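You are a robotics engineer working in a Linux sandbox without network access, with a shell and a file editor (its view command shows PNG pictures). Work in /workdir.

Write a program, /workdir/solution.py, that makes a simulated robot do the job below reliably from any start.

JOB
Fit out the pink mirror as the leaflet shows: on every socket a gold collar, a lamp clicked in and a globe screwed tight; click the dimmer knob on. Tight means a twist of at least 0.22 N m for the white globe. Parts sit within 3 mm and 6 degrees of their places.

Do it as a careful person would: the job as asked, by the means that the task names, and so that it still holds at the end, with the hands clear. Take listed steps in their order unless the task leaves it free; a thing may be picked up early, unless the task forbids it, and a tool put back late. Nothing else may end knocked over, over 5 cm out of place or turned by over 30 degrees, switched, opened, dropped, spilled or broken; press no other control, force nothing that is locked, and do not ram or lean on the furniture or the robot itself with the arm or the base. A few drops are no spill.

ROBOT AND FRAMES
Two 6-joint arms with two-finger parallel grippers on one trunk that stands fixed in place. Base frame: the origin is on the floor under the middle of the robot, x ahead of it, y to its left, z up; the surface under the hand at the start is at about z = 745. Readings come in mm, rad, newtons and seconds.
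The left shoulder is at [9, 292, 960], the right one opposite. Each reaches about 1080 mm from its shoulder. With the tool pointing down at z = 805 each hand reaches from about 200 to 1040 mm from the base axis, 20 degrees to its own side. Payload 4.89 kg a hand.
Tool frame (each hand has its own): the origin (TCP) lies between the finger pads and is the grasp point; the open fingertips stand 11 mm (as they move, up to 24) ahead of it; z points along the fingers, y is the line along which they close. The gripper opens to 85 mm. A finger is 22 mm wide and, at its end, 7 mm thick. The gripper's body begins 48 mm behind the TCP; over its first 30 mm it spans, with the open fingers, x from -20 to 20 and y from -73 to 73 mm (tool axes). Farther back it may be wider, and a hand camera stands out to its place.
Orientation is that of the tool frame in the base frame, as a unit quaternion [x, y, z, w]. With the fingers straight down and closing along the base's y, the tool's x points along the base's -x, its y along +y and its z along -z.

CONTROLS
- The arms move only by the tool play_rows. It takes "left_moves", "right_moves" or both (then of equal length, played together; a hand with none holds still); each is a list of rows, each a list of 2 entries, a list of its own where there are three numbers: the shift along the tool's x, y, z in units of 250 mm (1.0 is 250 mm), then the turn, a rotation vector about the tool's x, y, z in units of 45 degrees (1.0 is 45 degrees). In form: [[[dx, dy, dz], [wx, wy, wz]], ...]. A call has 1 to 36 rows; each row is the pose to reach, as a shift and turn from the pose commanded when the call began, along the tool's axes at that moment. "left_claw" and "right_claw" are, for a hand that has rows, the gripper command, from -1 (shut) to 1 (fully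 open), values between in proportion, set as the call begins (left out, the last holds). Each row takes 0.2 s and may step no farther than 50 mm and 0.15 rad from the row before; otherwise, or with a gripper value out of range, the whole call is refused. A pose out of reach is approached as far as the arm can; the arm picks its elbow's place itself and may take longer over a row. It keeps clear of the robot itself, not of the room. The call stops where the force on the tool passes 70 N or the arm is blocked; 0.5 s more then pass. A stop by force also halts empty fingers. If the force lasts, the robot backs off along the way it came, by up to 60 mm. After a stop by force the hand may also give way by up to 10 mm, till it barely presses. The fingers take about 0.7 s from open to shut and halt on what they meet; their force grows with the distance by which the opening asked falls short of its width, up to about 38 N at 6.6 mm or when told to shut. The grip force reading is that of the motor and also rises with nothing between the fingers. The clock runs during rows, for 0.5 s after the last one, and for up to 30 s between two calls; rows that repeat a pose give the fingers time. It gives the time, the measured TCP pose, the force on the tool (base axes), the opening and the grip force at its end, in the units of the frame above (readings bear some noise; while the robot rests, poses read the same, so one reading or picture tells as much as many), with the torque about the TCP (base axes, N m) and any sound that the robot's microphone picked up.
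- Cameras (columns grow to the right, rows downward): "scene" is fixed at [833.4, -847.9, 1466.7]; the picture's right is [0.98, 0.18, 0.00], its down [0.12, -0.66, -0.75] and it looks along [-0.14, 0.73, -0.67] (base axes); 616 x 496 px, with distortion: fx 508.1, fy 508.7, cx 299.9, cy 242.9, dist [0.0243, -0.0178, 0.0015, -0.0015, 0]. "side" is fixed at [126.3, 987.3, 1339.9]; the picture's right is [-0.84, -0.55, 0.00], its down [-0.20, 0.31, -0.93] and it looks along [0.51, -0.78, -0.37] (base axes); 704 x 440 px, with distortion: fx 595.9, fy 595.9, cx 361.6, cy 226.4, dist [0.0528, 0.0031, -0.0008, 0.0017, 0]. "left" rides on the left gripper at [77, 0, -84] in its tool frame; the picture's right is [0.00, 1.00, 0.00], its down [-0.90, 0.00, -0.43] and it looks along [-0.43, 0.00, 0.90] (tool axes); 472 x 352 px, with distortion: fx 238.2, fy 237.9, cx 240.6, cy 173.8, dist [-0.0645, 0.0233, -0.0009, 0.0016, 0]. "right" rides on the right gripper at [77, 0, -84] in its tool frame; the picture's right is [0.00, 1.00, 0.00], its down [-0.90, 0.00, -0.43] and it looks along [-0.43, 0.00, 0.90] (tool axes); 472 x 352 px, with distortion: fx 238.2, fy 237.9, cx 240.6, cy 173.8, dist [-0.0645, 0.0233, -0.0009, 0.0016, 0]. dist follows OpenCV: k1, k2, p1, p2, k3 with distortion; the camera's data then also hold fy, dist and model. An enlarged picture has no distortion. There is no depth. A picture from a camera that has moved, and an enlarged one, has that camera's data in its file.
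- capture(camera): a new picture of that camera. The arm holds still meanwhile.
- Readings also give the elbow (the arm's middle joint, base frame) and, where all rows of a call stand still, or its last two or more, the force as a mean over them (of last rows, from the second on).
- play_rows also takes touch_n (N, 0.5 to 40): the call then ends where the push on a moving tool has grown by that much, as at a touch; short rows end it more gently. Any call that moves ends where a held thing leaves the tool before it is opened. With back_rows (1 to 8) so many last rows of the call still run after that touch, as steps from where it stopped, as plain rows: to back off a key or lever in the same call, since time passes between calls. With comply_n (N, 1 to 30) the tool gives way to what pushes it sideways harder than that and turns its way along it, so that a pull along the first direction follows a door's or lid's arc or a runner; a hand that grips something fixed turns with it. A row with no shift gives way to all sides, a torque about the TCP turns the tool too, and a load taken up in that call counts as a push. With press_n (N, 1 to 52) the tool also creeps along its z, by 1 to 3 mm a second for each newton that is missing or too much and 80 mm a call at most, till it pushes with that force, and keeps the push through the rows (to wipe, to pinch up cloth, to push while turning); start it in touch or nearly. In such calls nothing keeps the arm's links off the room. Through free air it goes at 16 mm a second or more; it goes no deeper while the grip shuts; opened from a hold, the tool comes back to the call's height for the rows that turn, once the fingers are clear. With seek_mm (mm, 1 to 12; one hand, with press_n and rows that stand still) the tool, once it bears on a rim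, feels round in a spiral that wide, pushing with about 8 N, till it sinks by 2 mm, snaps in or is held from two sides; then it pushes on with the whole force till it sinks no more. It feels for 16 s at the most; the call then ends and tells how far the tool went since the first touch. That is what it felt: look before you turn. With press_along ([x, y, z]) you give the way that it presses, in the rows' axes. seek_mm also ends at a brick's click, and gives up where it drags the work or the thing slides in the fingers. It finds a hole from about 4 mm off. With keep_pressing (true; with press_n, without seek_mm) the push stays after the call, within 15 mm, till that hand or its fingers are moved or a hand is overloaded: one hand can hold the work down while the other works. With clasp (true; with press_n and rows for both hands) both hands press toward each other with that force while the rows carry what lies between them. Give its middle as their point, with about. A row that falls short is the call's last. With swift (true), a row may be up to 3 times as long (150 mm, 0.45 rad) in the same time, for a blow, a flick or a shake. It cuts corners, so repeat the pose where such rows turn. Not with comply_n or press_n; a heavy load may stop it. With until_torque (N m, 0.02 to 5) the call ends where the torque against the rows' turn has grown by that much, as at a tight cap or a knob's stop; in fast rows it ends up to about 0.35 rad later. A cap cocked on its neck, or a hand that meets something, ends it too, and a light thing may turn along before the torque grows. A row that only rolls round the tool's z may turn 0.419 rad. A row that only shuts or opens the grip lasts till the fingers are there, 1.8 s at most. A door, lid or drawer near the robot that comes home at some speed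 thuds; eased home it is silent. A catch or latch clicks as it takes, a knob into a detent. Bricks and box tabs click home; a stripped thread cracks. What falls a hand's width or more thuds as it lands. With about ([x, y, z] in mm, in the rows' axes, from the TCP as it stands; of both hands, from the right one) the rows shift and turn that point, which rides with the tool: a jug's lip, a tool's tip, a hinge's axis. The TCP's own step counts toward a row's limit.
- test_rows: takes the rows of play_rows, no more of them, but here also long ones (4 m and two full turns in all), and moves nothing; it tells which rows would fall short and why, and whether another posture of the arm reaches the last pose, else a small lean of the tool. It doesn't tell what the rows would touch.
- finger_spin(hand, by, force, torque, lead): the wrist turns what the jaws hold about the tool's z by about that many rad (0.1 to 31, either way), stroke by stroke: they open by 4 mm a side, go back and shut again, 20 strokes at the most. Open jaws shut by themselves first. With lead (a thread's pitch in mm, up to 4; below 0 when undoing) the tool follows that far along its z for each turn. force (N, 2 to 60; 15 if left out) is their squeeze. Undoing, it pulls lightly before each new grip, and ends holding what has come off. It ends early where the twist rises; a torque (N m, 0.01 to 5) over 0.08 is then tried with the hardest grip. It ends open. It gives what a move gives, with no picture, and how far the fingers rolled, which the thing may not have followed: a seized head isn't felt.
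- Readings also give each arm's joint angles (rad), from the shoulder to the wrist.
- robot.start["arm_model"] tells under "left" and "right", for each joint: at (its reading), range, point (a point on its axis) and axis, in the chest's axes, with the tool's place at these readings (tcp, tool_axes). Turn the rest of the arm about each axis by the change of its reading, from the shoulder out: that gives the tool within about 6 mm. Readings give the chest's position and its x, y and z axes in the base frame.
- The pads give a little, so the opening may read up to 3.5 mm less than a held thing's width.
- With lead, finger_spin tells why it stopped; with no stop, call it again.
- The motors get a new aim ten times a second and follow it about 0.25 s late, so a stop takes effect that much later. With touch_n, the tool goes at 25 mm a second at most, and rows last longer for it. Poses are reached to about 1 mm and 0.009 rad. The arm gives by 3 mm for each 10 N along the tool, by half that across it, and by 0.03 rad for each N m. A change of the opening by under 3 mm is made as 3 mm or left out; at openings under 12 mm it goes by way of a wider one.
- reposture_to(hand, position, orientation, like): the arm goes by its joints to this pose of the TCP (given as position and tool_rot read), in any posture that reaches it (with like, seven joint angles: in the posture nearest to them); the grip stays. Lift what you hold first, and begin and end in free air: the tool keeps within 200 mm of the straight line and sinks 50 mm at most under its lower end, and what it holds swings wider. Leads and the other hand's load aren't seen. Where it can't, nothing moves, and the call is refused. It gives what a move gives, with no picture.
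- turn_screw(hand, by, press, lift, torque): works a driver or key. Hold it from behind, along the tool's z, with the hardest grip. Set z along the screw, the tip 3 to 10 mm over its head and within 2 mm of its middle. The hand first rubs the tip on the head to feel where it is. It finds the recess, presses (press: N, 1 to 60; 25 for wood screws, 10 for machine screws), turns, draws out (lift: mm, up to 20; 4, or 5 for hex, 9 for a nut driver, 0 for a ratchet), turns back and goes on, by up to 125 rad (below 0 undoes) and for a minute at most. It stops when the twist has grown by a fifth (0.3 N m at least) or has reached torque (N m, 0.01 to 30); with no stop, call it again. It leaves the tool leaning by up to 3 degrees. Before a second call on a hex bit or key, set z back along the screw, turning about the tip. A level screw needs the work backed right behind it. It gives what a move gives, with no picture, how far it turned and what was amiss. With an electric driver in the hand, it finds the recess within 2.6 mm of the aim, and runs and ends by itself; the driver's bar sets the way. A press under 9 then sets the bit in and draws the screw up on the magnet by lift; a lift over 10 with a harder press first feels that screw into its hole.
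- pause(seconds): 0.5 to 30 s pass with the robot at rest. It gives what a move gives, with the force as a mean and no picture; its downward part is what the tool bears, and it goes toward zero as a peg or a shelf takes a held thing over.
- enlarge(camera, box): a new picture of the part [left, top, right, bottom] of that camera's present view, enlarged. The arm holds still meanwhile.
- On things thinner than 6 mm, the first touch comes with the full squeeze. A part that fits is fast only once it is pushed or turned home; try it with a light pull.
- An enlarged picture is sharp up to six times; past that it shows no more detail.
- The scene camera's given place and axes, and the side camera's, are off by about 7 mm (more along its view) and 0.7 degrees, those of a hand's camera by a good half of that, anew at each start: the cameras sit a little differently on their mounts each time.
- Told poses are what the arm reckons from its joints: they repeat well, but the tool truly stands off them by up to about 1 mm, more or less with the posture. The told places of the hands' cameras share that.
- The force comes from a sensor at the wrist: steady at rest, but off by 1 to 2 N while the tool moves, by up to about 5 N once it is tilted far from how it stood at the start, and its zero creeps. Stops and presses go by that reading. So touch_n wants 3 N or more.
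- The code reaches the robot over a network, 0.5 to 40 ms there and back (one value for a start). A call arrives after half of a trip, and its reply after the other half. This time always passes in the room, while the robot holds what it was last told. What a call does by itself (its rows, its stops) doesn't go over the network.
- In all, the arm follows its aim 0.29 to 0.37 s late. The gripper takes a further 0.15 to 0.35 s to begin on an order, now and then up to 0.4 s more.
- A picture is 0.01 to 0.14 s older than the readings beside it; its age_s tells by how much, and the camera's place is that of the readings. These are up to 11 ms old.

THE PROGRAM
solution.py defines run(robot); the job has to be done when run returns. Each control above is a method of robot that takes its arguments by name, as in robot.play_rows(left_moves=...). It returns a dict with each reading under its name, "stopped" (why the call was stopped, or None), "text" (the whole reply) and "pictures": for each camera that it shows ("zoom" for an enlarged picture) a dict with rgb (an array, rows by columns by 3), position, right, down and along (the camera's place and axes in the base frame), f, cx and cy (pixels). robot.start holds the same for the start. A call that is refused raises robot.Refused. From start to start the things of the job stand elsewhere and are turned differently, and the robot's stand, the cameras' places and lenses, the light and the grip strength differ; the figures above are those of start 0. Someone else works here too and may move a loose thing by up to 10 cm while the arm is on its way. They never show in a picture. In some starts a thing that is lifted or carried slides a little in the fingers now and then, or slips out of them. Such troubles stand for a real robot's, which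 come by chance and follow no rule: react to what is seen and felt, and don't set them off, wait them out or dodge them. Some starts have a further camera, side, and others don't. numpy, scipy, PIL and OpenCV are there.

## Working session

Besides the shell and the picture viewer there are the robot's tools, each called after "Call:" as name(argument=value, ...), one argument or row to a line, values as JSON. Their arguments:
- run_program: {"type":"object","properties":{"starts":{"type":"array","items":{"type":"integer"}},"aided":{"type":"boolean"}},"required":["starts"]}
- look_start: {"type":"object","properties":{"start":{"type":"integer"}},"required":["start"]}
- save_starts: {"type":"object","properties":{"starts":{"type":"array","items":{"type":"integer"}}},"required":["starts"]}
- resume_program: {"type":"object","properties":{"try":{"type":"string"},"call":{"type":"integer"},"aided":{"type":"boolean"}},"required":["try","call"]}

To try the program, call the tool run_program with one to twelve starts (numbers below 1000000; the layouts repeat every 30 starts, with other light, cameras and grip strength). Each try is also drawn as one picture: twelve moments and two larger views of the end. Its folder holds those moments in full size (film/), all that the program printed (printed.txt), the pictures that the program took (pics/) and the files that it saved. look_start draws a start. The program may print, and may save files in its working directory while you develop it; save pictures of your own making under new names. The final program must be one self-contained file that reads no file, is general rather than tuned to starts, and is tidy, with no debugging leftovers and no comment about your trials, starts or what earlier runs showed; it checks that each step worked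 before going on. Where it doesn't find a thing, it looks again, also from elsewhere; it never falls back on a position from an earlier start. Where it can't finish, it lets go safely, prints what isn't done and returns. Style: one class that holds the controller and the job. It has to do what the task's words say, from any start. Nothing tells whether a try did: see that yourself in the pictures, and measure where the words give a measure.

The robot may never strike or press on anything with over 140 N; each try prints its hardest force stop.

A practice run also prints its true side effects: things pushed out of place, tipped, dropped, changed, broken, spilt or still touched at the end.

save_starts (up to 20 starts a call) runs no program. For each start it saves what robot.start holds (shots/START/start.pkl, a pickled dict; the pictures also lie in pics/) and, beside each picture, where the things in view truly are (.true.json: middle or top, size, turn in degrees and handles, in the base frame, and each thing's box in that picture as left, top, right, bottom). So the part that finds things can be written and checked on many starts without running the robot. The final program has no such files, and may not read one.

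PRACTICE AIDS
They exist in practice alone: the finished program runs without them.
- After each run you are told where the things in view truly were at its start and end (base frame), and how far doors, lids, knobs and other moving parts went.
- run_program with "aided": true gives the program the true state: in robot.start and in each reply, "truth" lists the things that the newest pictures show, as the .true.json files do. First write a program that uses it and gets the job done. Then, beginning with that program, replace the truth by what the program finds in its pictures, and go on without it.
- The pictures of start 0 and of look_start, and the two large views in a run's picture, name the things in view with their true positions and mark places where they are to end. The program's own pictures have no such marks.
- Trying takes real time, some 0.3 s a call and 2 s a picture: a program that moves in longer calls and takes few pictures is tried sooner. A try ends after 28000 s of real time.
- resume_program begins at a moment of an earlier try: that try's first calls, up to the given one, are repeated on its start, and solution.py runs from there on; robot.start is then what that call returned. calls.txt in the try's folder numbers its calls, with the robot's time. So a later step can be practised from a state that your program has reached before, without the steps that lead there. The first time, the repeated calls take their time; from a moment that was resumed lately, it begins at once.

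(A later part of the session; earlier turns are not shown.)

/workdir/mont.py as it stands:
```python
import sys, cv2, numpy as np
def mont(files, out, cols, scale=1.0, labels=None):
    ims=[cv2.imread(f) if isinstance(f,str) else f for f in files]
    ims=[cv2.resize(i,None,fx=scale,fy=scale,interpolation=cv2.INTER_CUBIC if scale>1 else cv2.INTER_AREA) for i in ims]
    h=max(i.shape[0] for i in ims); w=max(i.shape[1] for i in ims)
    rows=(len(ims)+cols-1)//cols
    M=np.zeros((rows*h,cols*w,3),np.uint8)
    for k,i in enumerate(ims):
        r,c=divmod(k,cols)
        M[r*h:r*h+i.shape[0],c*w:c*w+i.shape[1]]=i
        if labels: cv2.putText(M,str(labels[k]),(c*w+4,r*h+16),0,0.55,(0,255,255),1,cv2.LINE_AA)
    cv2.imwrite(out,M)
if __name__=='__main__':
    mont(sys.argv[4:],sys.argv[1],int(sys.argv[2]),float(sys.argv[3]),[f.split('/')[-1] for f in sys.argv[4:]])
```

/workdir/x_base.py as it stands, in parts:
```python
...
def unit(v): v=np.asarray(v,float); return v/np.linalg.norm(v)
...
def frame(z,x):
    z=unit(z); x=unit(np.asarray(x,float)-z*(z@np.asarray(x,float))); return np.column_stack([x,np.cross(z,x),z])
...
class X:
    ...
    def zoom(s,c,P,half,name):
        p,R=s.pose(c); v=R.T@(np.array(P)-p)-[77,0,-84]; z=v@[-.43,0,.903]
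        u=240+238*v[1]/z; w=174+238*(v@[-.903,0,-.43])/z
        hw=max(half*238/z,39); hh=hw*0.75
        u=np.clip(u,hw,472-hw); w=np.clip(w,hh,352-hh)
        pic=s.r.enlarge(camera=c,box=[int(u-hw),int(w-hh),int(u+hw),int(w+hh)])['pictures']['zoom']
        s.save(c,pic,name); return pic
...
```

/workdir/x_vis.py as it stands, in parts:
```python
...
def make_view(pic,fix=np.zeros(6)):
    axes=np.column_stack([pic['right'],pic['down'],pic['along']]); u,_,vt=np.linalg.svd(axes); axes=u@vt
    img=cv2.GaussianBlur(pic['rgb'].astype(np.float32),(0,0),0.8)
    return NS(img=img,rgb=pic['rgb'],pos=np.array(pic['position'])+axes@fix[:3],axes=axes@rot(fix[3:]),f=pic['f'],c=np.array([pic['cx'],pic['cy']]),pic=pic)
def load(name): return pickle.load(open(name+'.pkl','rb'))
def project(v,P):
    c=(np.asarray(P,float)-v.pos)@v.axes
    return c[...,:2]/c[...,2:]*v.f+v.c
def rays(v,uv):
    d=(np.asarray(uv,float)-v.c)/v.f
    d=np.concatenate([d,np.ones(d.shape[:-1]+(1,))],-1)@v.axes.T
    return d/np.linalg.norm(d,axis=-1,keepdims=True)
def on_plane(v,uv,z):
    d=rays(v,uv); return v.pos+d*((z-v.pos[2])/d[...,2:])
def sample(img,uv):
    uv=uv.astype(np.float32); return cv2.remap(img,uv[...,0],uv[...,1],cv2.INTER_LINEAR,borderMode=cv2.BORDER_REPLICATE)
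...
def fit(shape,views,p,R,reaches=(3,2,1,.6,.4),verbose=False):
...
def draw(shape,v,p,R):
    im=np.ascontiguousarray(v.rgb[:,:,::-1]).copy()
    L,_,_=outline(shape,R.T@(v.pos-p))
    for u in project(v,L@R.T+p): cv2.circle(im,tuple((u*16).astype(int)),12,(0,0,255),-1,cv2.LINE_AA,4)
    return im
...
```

View /workdir/v/a.png

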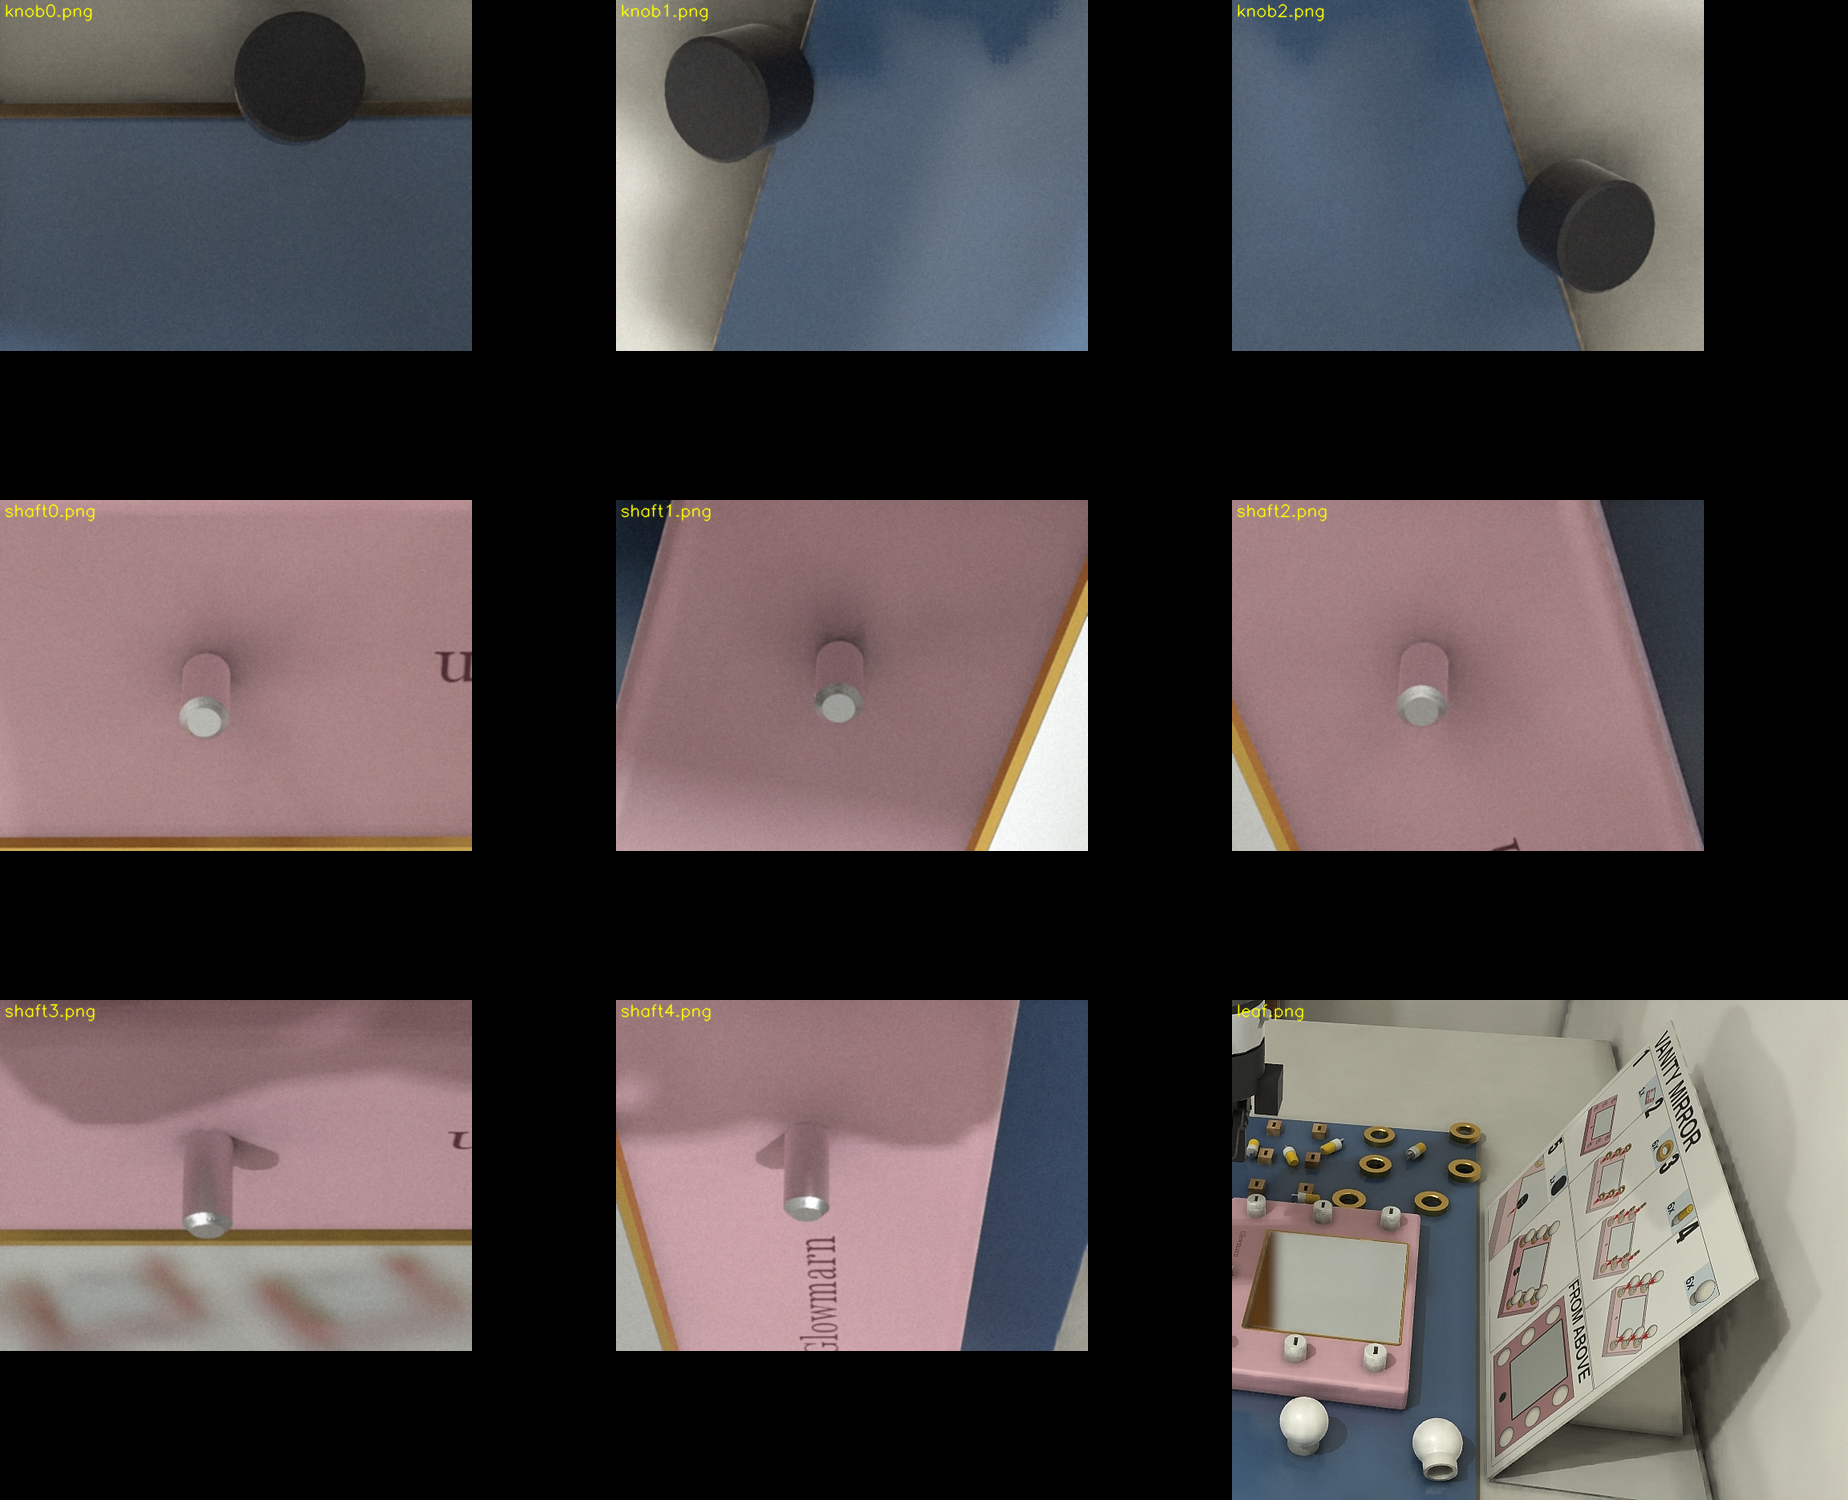

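```bash
cd /workdir; cat > /tmp/m.py <<'E'
import sys; sys.path.insert(0,'/workdir')
from x_vis import *
from mont import mont
fix=np.load('fix0_right.npy')
V=[make_view(load(f'runs/011_start0/knob{k}'),fix) for k in range(3)]
def tri(V,uvs):
    A=np.zeros((3,3)); b=np.zeros(3)
    for v,uv in zip(V,uvs):
        d=rays(v,np.array(uv,float)); M=np.eye(3)-np.outer(d,d); A+=M; b+=M@v.pos
    return np.linalg.solve(A,b)
top=tri(V,[(300,75),(715-616,99),(1609-1232,236)]); print(top)
def knob(r,h,ch): return dict(solids=[(0,h-ch,r,r,0),(h-ch,h,r,r-ch,0)],rings=[(0,r),(h-ch,r),(h,r-ch)],walls=[(0,h-ch,r)])
res=[]
for r in(12,12.5,13,13.5,14):
  for h in(16,18,20,22):
    a=unit([-.38,0,.92]); p,R,q=fit(knob(r,h,1),V,top-a*h,frame(a,[0,1,0])); res.append((q,r,h,p,R))
res.sort(key=lambda t:-t[0])
for q,r,h,p,R in res[:5]: print(q,r,h,p,R[:,2])
q,r,h,p,R=res[0]; ims=[draw(knob(r,h,1),v,p,R) for v in V]
S=[make_view(load(f'runs/011_start0/shaft{k}'),fix) for k in range(5)]
t=tri(S,[(204,722-500),(838-616,708-500),(1421-1232,712-500),(207,1231-1000),(807-616,1213-1000)]); print('shaft top',t)
print('dia',49/S[0].f*((t-S[0].pos)@S[0].axes[:,2]))
print('frame',on_plane(S[0],np.array([[200,837-500],[200,850-500],[200,515-500]]),785), on_plane(S[3],np.array([[100,231],[100,245]]),785))
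mont(ims,'v/a.png',3,1)
import pickle
s=pickle.load(open('shots/0/start.pkl','rb'))
for c in('scene','side'): print({k:v for k,v in s['pictures'][c].items() if k!='rgb'})
print(s['arm_model']['left'])
E
python3 /tmp/m.py; python3 - <<'E'
import sys; sys.path.insert(0,'/workdir')
import pickle,numpy as np
from mont import mont
ims=[pickle.load(open(f'/workdir/shots/{i}/start.pkl','rb'))['pictures']['scene']['rgb'][:,:,::-1] for i in range(0,30)]
mont(ims,'/workdir/v/b.png',6,0.5,list(range(30)))
E
```

```text
[ 602.28 -322.21  764.41]
0.64004654 12.5 16 [ 609.79 -322.19  751.38] [-0.49 -0.01  0.87]
0.5972758 12.5 20 [ 611.65 -322.12  747.82] [-0.49 -0.01  0.87]
0.5894365 12.5 18 [ 610.69 -322.2   749.62] [-0.49 -0.01  0.87]
0.5768402 12.5 22 [ 612.56 -322.05  746.  ] [-0.48 -0.02  0.88]
0.51049954 12 18 [ 610.27 -322.32  750.06] [-0.45  0.    0.89]
shaft top [669.82 -40.17 795.4 ]
dia 5.903982395449534
frame [[694.2  -41.23 785.  ]
 [696.32 -41.26 785.  ]
 [647.31 -40.54 785.  ]] [[691.78 -55.35 785.  ]
 [696.39 -55.75 785.  ]]
{'position': array([ 833.4, -847.9, 1466.7]), 'right': array([0.98, 0.18, 0.  ]), 'down': array([ 0.12, -0.66, -0.75]), 'along': array([-0.14,  0.73, -0.67]), 'f': 508.1, 'cx': 299.9, 'cy': 242.9, 'fy': 508.7, 'dist': array([ 0.02, -0.02,  0.  , -0.  ,  0.  ]), 'model': 'radial', 'age_s': 0.105}
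{'position': array([ 126.3,  987.3, 1339.9]), 'right': array([-0.84, -0.55,  0.  ]), 'down': array([-0.2 ,  0.31, -0.93]), 'along': array([ 0.51, -0.78, -0.37]), 'f': 595.9, 'cx': 361.6, 'cy': 226.4, 'fy': 595.9, 'dist': array([ 0.05,  0.  , -0.  ,  0.  ,  0.  ]), 'model': 'radial', 'age_s': 0.071}
{'at': [0.37909, 0.23789, 0.0, 1.50762, 1.74568, 1.57045, 0.37909], 'range': [[-2.96706, 2.96706], [-1.65806, 1.95477], [0.0, 0.0], [0.03491, 2.86234], [-1.15192, 4.76475], [-2.96706, 2.96706], [-3.05433, 3.05433]], 'point': [[60.0, 420.0, 0.0], [8.9, 291.8, 0.0], [8.9, 291.8, 0.0], [150.5, 376.4, 413.0], [509.1, 233.6, 344.9], [462.1, 115.6, 344.9], [555.0, 78.5, 244.9]], 'axis': [[0.0, 0.0, -1.0], [0.3701, 0.929, 0.0], [0.0, 0.0, 0.0], [0.3701, 0.929, 0.0], [-0.3701, -0.929, 0.0], [0.929, -0.3701, 0.0002], [0.0, 0.0004, 1.0]], 'slides': [False, False, False, False, False, False, False], 'tcp': [555.0, 78.5, 102.8], 'tool_axes': [[-1.0, 0.0001, 0.0], [0.0001, 1.0, -0.0004], [0.0, -0.0004, -1.0]]}
```

View /workdir/v/b.png

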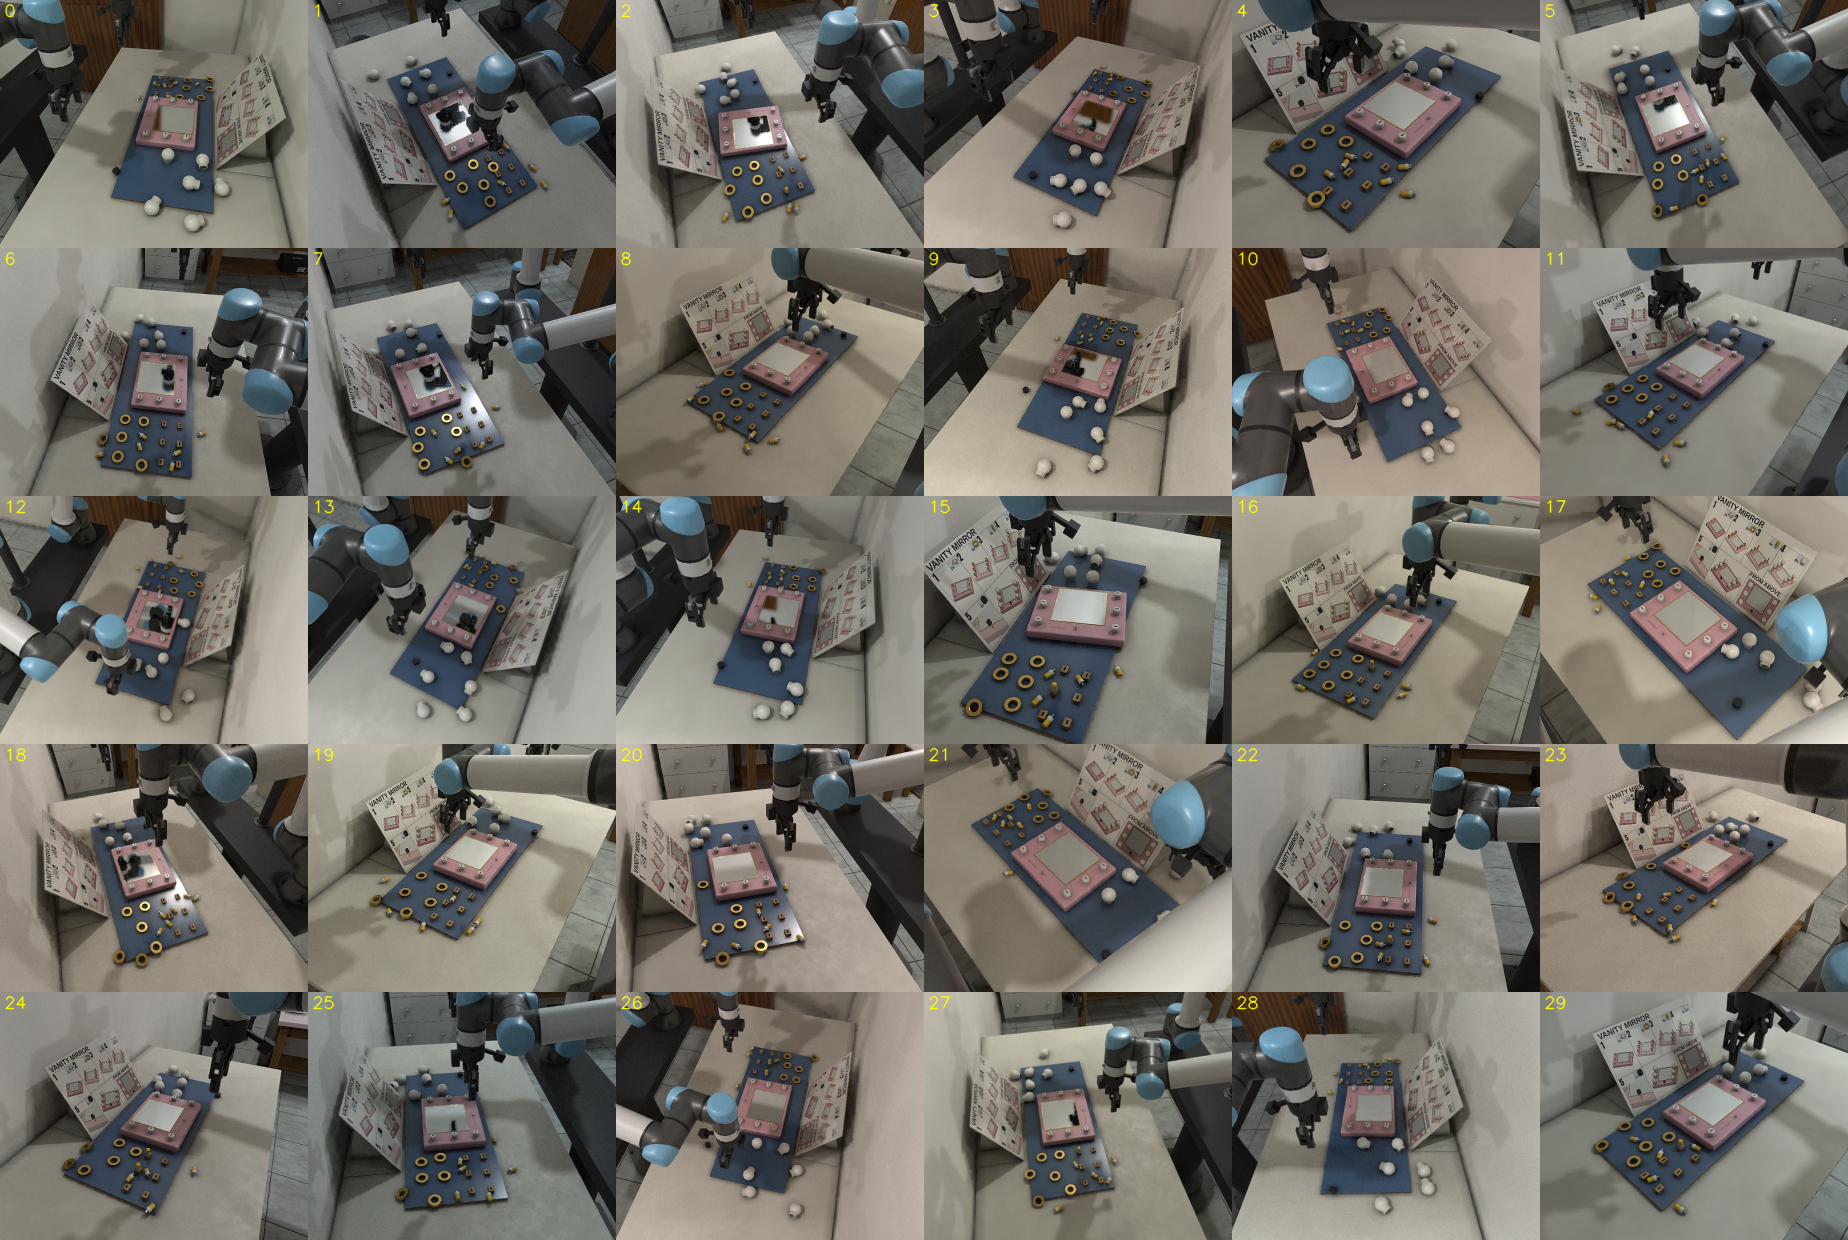

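```bash
cd /workdir
ls runs/006_start0 runs/007_start0 runs/009_start0 | head -80; python3 - <<'E'
import sys; sys.path.insert(0,'/workdir')
from x_vis import *
from mont import mont
import glob
ims=[]
for s in range(12):
    f=sorted(glob.glob(f'runs/004_start{s}/pics/*zoom.png'))[1]
    im=cv2.imread(f)[:,:,::-1].astype(np.float32)+1
    b=im.sum(2); m=b>np.median(b)
    w=np.median(im[m]/im[m][:,1:2],0); lev=np.median(im[m][:,1])
    im=cv2.GaussianBlur(im/w,(0,0),1); S=im.sum(2)+15
    y=(im[...,1]-im[...,2])/S; p=(im[...,0]-im[...,1])/S
    print(s,w,lev)
    out=np.zeros(im.shape,np.uint8)
    out[y>.06]=(0,80,160); out[y>.15]=(0,200,0); out[y>.22]=(0,255,255); out[y>.30]=(0,0,255); out[(p>.06)&(y<.03)]=(255,0,255); out[(y+p)<-.1]=(160,0,0)
    ims+=[np.clip(im[:,:,::-1]*160/lev,0,255).astype(np.uint8),out]
mont(ims,'v/a.png',6,.65)
E
```

```text
runs/006_start0:
calls.txt
col_0.pkl
col_0.png
col_1.pkl
col_1.png
col_2.pkl
col_2.png
collar_held.pkl
collar_held.png
collar_heldz.pkl
collar_heldz.png
collar_on.pkl
collar_on.png
film
film.png
g_0.pkl
g_0.png
g_0_full.pkl
g_0_full.png
g_15.pkl
g_15.png
g_15_full.pkl
g_15_full.png
g_30.pkl
g_30.png
g_30_full.pkl
g_30_full.png
g_45.pkl
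g_45.png
g_45_full.pkl
g_45_full.png
g_60.pkl
g_60.png
g_60_full.pkl
g_60_full.png
g_85.pkl
g_85.png
g_85_full.pkl
g_85_full.png
g_side.pkl
g_side.png
lamp_0.pkl
lamp_0.png
lamp_1.pkl
lamp_1.png
lamp_2.pkl
lamp_2.png
pics
printed.txt
solution.py
v_l.pkl
v_l.png
v_r.pkl
v_r.png
v_s.pkl
v_s.png
v_side.pkl
v_side.png

runs/007_start0:
calls.txt
film
film.png
ho_r.pkl
ho_r.png
ho_s.pkl
ho_s.png
inA.pkl
inA.png
inA_d.png
lampin.pkl
lampin.png
over.pkl
over.png
over2.pkl
over2.png
pics
postA.pkl
postA.png
0 [1.01 1.   0.92] 150.0
1 [0.92 1.   0.99] 132.0
2 [1.07 1.   0.9 ] 159.0
3 [1.02 1.   0.93] 180.0
4 [0.99 1.   0.94] 150.0
5 [1.06 1.   0.89] 142.0
6 [1.04 1.   0.92] 135.0
7 [1.04 1.   0.91] 140.0
8 [1.03 1.   0.9 ] 129.0
9 [1.   1.   0.91] 135.0
10 [0.99 1.   0.93] 129.0
11 [1.03 1.   0.91] 147.0
```

View /workdir/v/a.png

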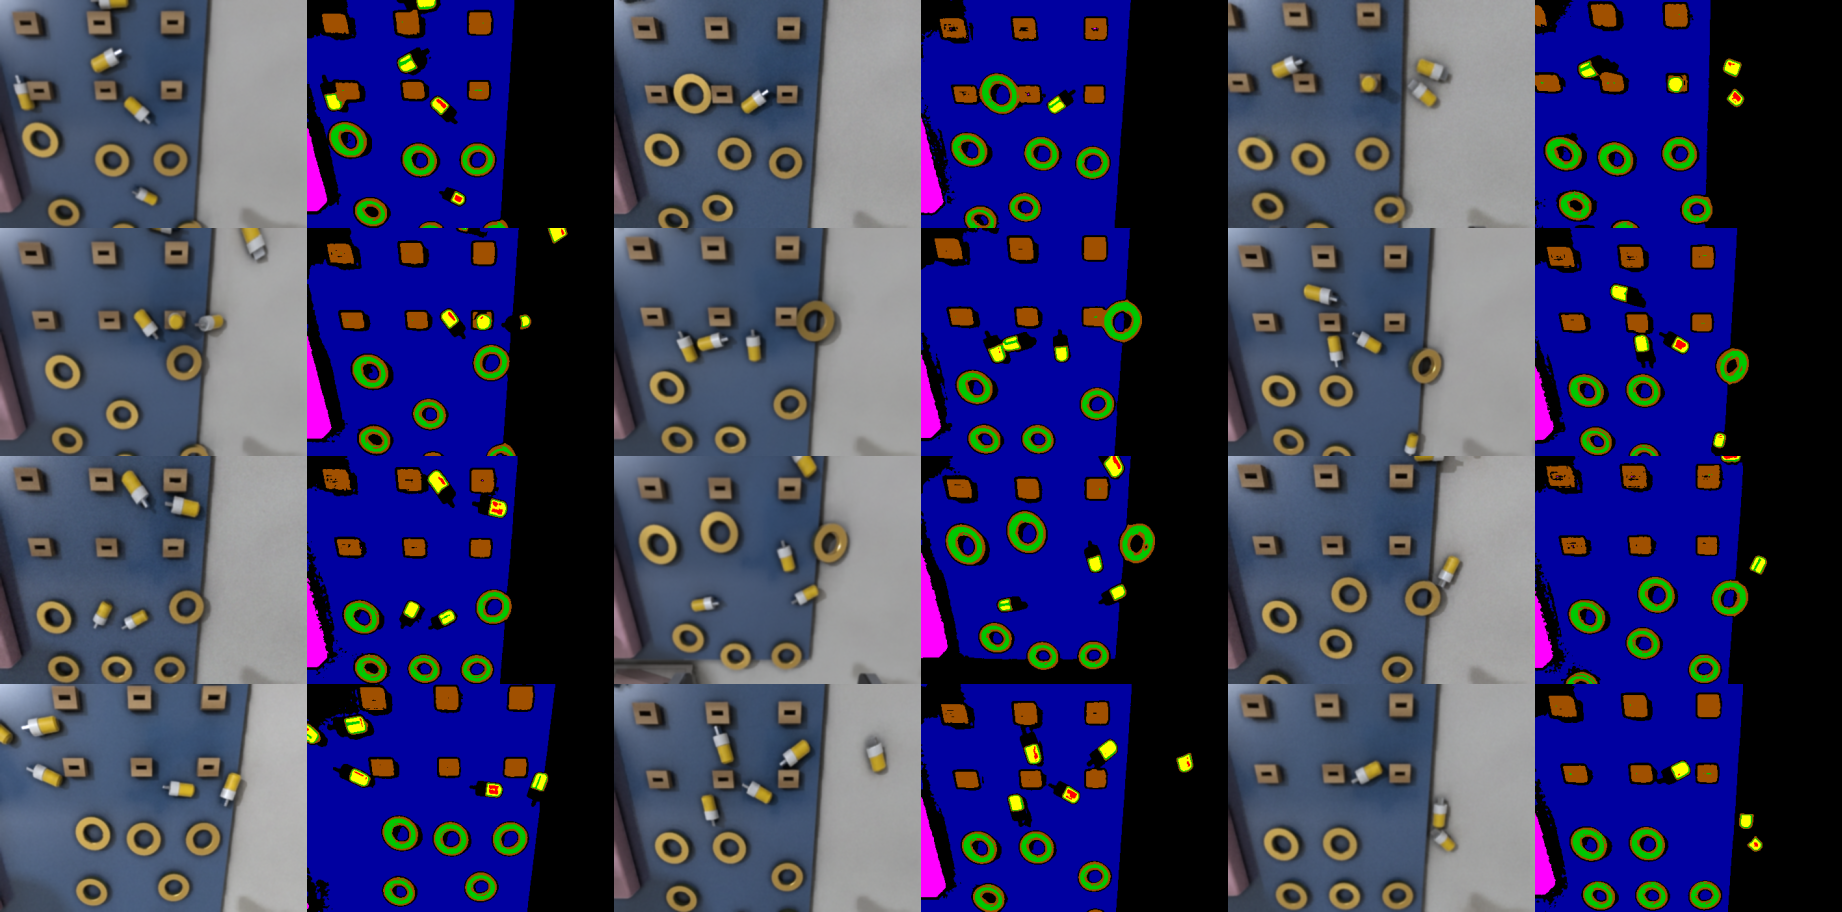

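```bash
cd /workdir; cat > /tmp/m.py <<'E'
import sys; sys.path.insert(0,'/workdir')
from x_vis import *
from mont import mont
ims=[]
for n in('g_15_full','g_30_full','g_45_full','g_60_full','g_85_full','g_15','g_30','g_45','g_60','g_85'):
    pic=load('runs/006_start0/'+n); c=pic['cam']
    if 'full' in n: continue
    v=make_view(pic,np.load(f'fix0_{c}.npy')); o='left' if c=='right' else 'right'
    tp,tR=pic['tools'][o]; e=tR.T@(v.pos-tp); xo=11*np.sign(e[0])
    ys=np.arange(-80,80,.4); zs=np.arange(-70,35,.4); Y,Z=np.meshgrid(ys,zs)
    G=np.stack([0*Y+xo,Y,Z],-1)@tR.T+tp
    im=np.clip(sample(v.rgb.astype(np.float32),project(v,G))**.6*9,0,255).astype(np.uint8)[:,:,::-1].copy()
    for z in range(-70,35,10): cv2.line(im,(0,int((z+70)/.4)),(400,int((z+70)/.4)),(0,255,0) if z==0 else (0,120,0),1)
    for y in range(-80,80,10): cv2.line(im,(int((y+80)/.4),0),(int((y+80)/.4),300),(0,255,0) if y==0 else (0,120,0),1)
    ims.append(im); print(n,c,e)
ims.append(cv2.imread('runs/006_start0/g_side.png')); ims.append(cv2.imread('runs/006_start0/g_45_full.png'));ims.append(cv2.imread('runs/006_start0/v_side.png'))
mont(ims,'v/a.png',4,1)
E
python3 /tmp/m.py
```

```text
g_15 right [-272.65    4.37 -207.3 ]
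g_30 right [-272.65    4.37 -207.3 ]
g_45 right [-272.65    4.37 -207.3 ]
g_60 right [-272.65    4.37 -207.3 ]
g_85 right [-272.65    4.37 -207.3 ]
```

View /workdir/v/a.png

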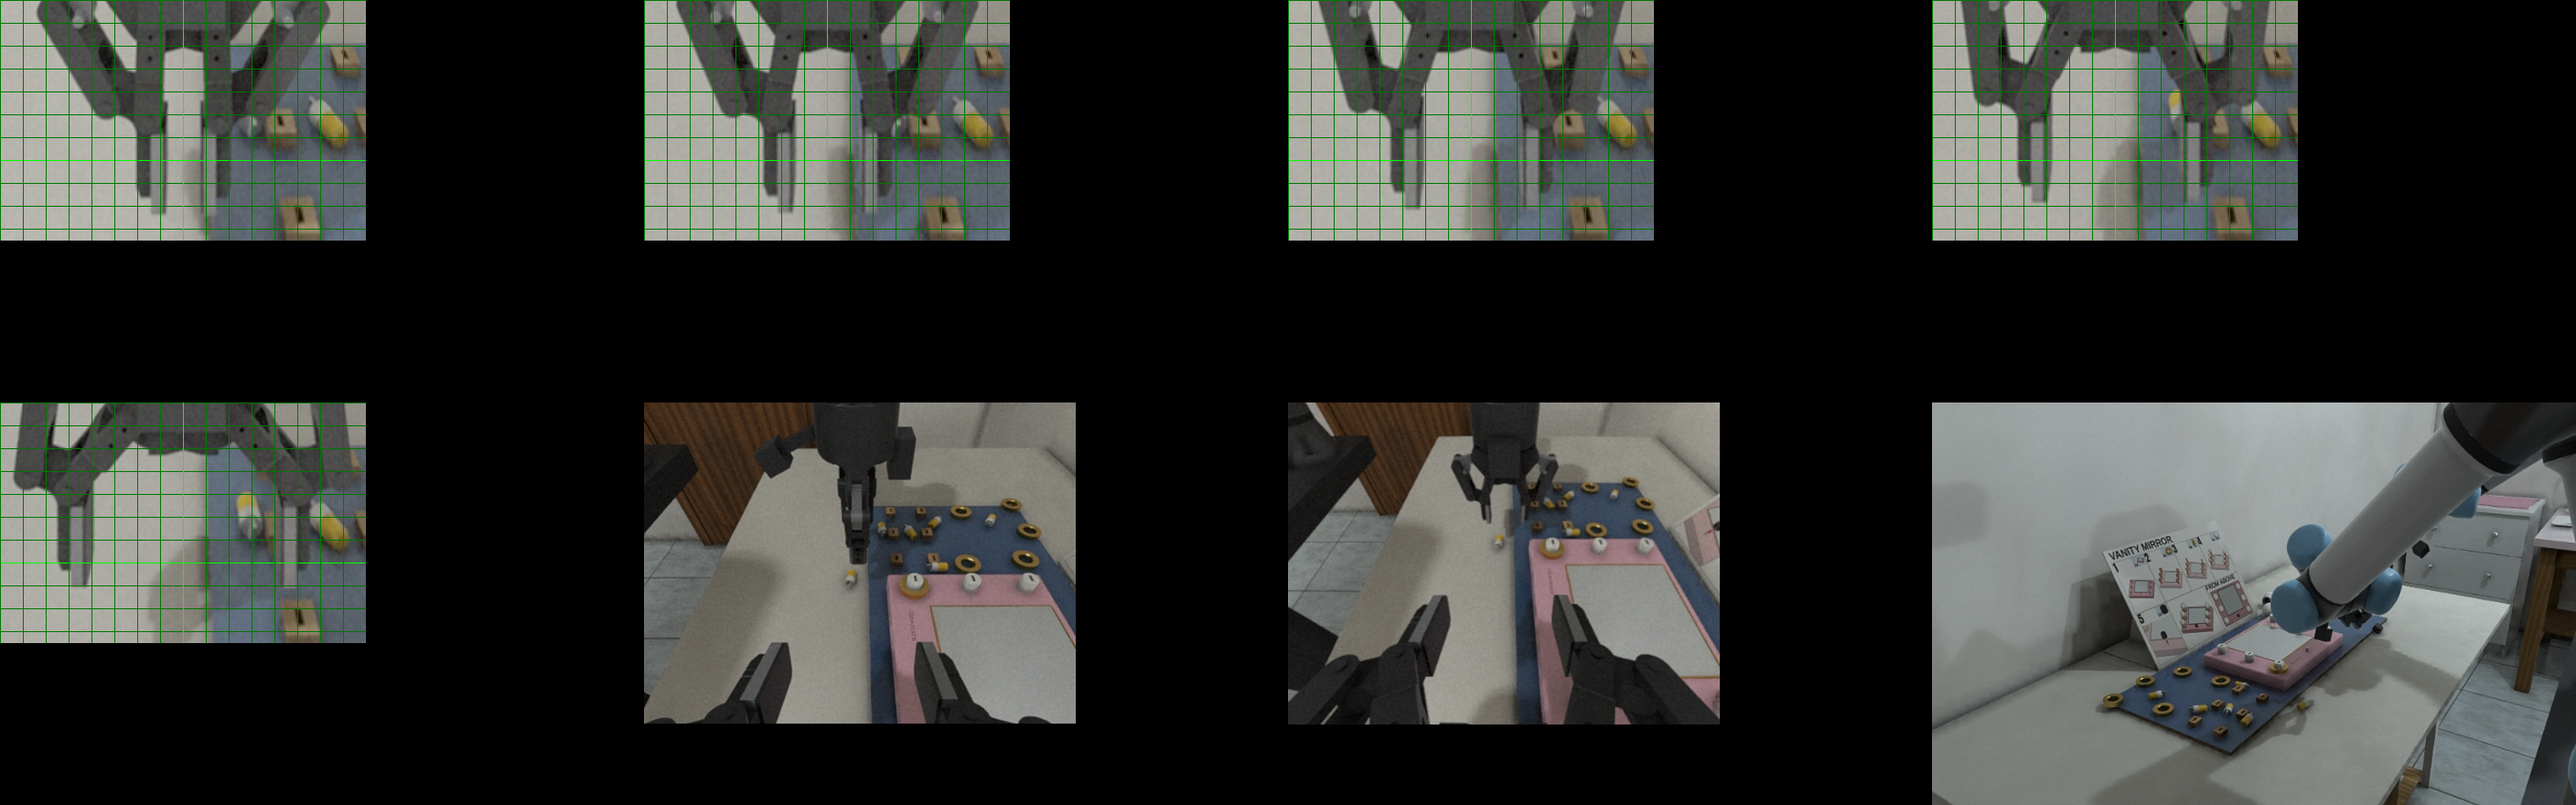

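```bash
cd /workdir
cat > /tmp/m.py <<'E'
import sys,glob; sys.path.insert(0,'/workdir')
from x_vis import *
from mont import mont
def jv(f,c):
    j=json.load(open(f[:-4]+'.json')); j['rgb']=cv2.imread(f)[:,:,::-1]; return make_view(j,np.load(f'fix0_{c}.npy'))
def rect(v,c,half,res,z,grid):
    g=np.arange(-half,half,res); X,Y=np.meshgrid(g,g,indexing='ij'); G=np.stack([c[0]+X,c[1]+Y,0*X+z],-1)
    im=sample(v.rgb.astype(np.float32),project(v,G)).astype(np.uint8)[:,:,::-1].copy()
    for k in np.arange(-half,half,grid):
        i=int((k+half)/res); col=(0,255,0) if abs(k)<1e-6 else (0,130,0)
        im[i,::3]=col; im[::3,i]=col
    return im
ims=[]
v=make_view(load('runs/005_start0/left_0_sock'),np.load('fix0_left.npy')); ims.append(rect(v,[677,75],20,.08,804,5))
v=make_view(load('runs/005_start0/left_3_sock'),np.load('fix0_left.npy')); ims.append(rect(v,[677,75],20,.08,804,5))
ims.append(v.rgb[:,:,::-1])
z=sorted(glob.glob('runs/004_start0/pics/*zoom.png'))
v=jv(z[1],'left'); ims.append(rect(v,[715,235],50,.2,766,10))
print(glob.glob('runs/00[35]_start0/*.pkl'))
mont(ims,'v/a.png',4,1)
E
python3 /tmp/m.py | cut -c1-2500 | sed 's#runs/##g;s/_start0//g'
```

```text
['003/b_m.pkl', '003/c_lamp.pkl', '003/b_shaft.pkl', '003/a_leafz.pkl', '003/d_globe.pkl', '003/a_leaf.pkl', '003/b_sock.pkl', '003/b_shaft2.pkl', '003/e_knob.pkl', '003/c_m2.pkl', '003/e_m.pkl', '003/c_hold.pkl', '003/c_lamp2.pkl', '003/d_globe2.pkl', '003/b_m2.pkl', '003/c_m.pkl', '003/c_collar.pkl', '003/d_m.pkl', '005/right_9_sock.pkl', '005/left_0_full.pkl', '005/left_7_sock.pkl', '005/left_5_full.pkl', '005/left_s6_1.pkl', '005/right_6_sock.pkl', '005/right_s6_0.pkl', '005/left_10_sock.pkl', '005/right_7_sock.pkl', '005/right_10_full.pkl', '005/right_0_sock.pkl', '005/right_6_full.pkl', '005/right_9_full.pkl',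 '005/left_9_sock.pkl', '005/left_s0_0.pkl', '005/left_8_full.pkl', '005/right_4_full.pkl', '005/right_8_full.pkl', '005/right_1_sock.pkl', '005/right_s2_0.pkl', '005/right_s1_1.pkl', '005/left_1_sock.pkl', '005/left_5_sock.pkl', '005/right_s6_1.pkl', '005/left_4_full.pkl', '005/left_s4_0.pkl', '005/left_s1_1.pkl', '005/right_4_sock.pkl', '005/right_7_full.pkl', '005/left_10_full.pkl', '005/left_s1_0.pkl', '005/right_5_full.pkl', '005/left_3_full.pkl', '005/right_s5_0.pkl', '005/left_6_full.pkl', '005/right_s4_0.pkl', '005/left_8_sock.pkl', '005/right_10_sock.pkl', '005/left_s5_0.pkl', '005/right_s0_1.pkl', '005/right_s2_1.pkl', '005/left_3_sock.pkl', '005/left_s3_0.pkl', '005/left_2_full.pkl', '005/right_s5_1.pkl', '005/left_1_full.pkl', '005/right_0_full.pkl', '005/left_s5_1.pkl', '005/right_3_full.pkl', '005/left_s3_1.pkl', '005/right_1_full.pkl', '005/left_6_sock.pkl', '005/right_5_sock.pkl', '005/left_7_full.pkl', '005/right_s3_0.pkl', '005/right_3_sock.pkl', '005_
```

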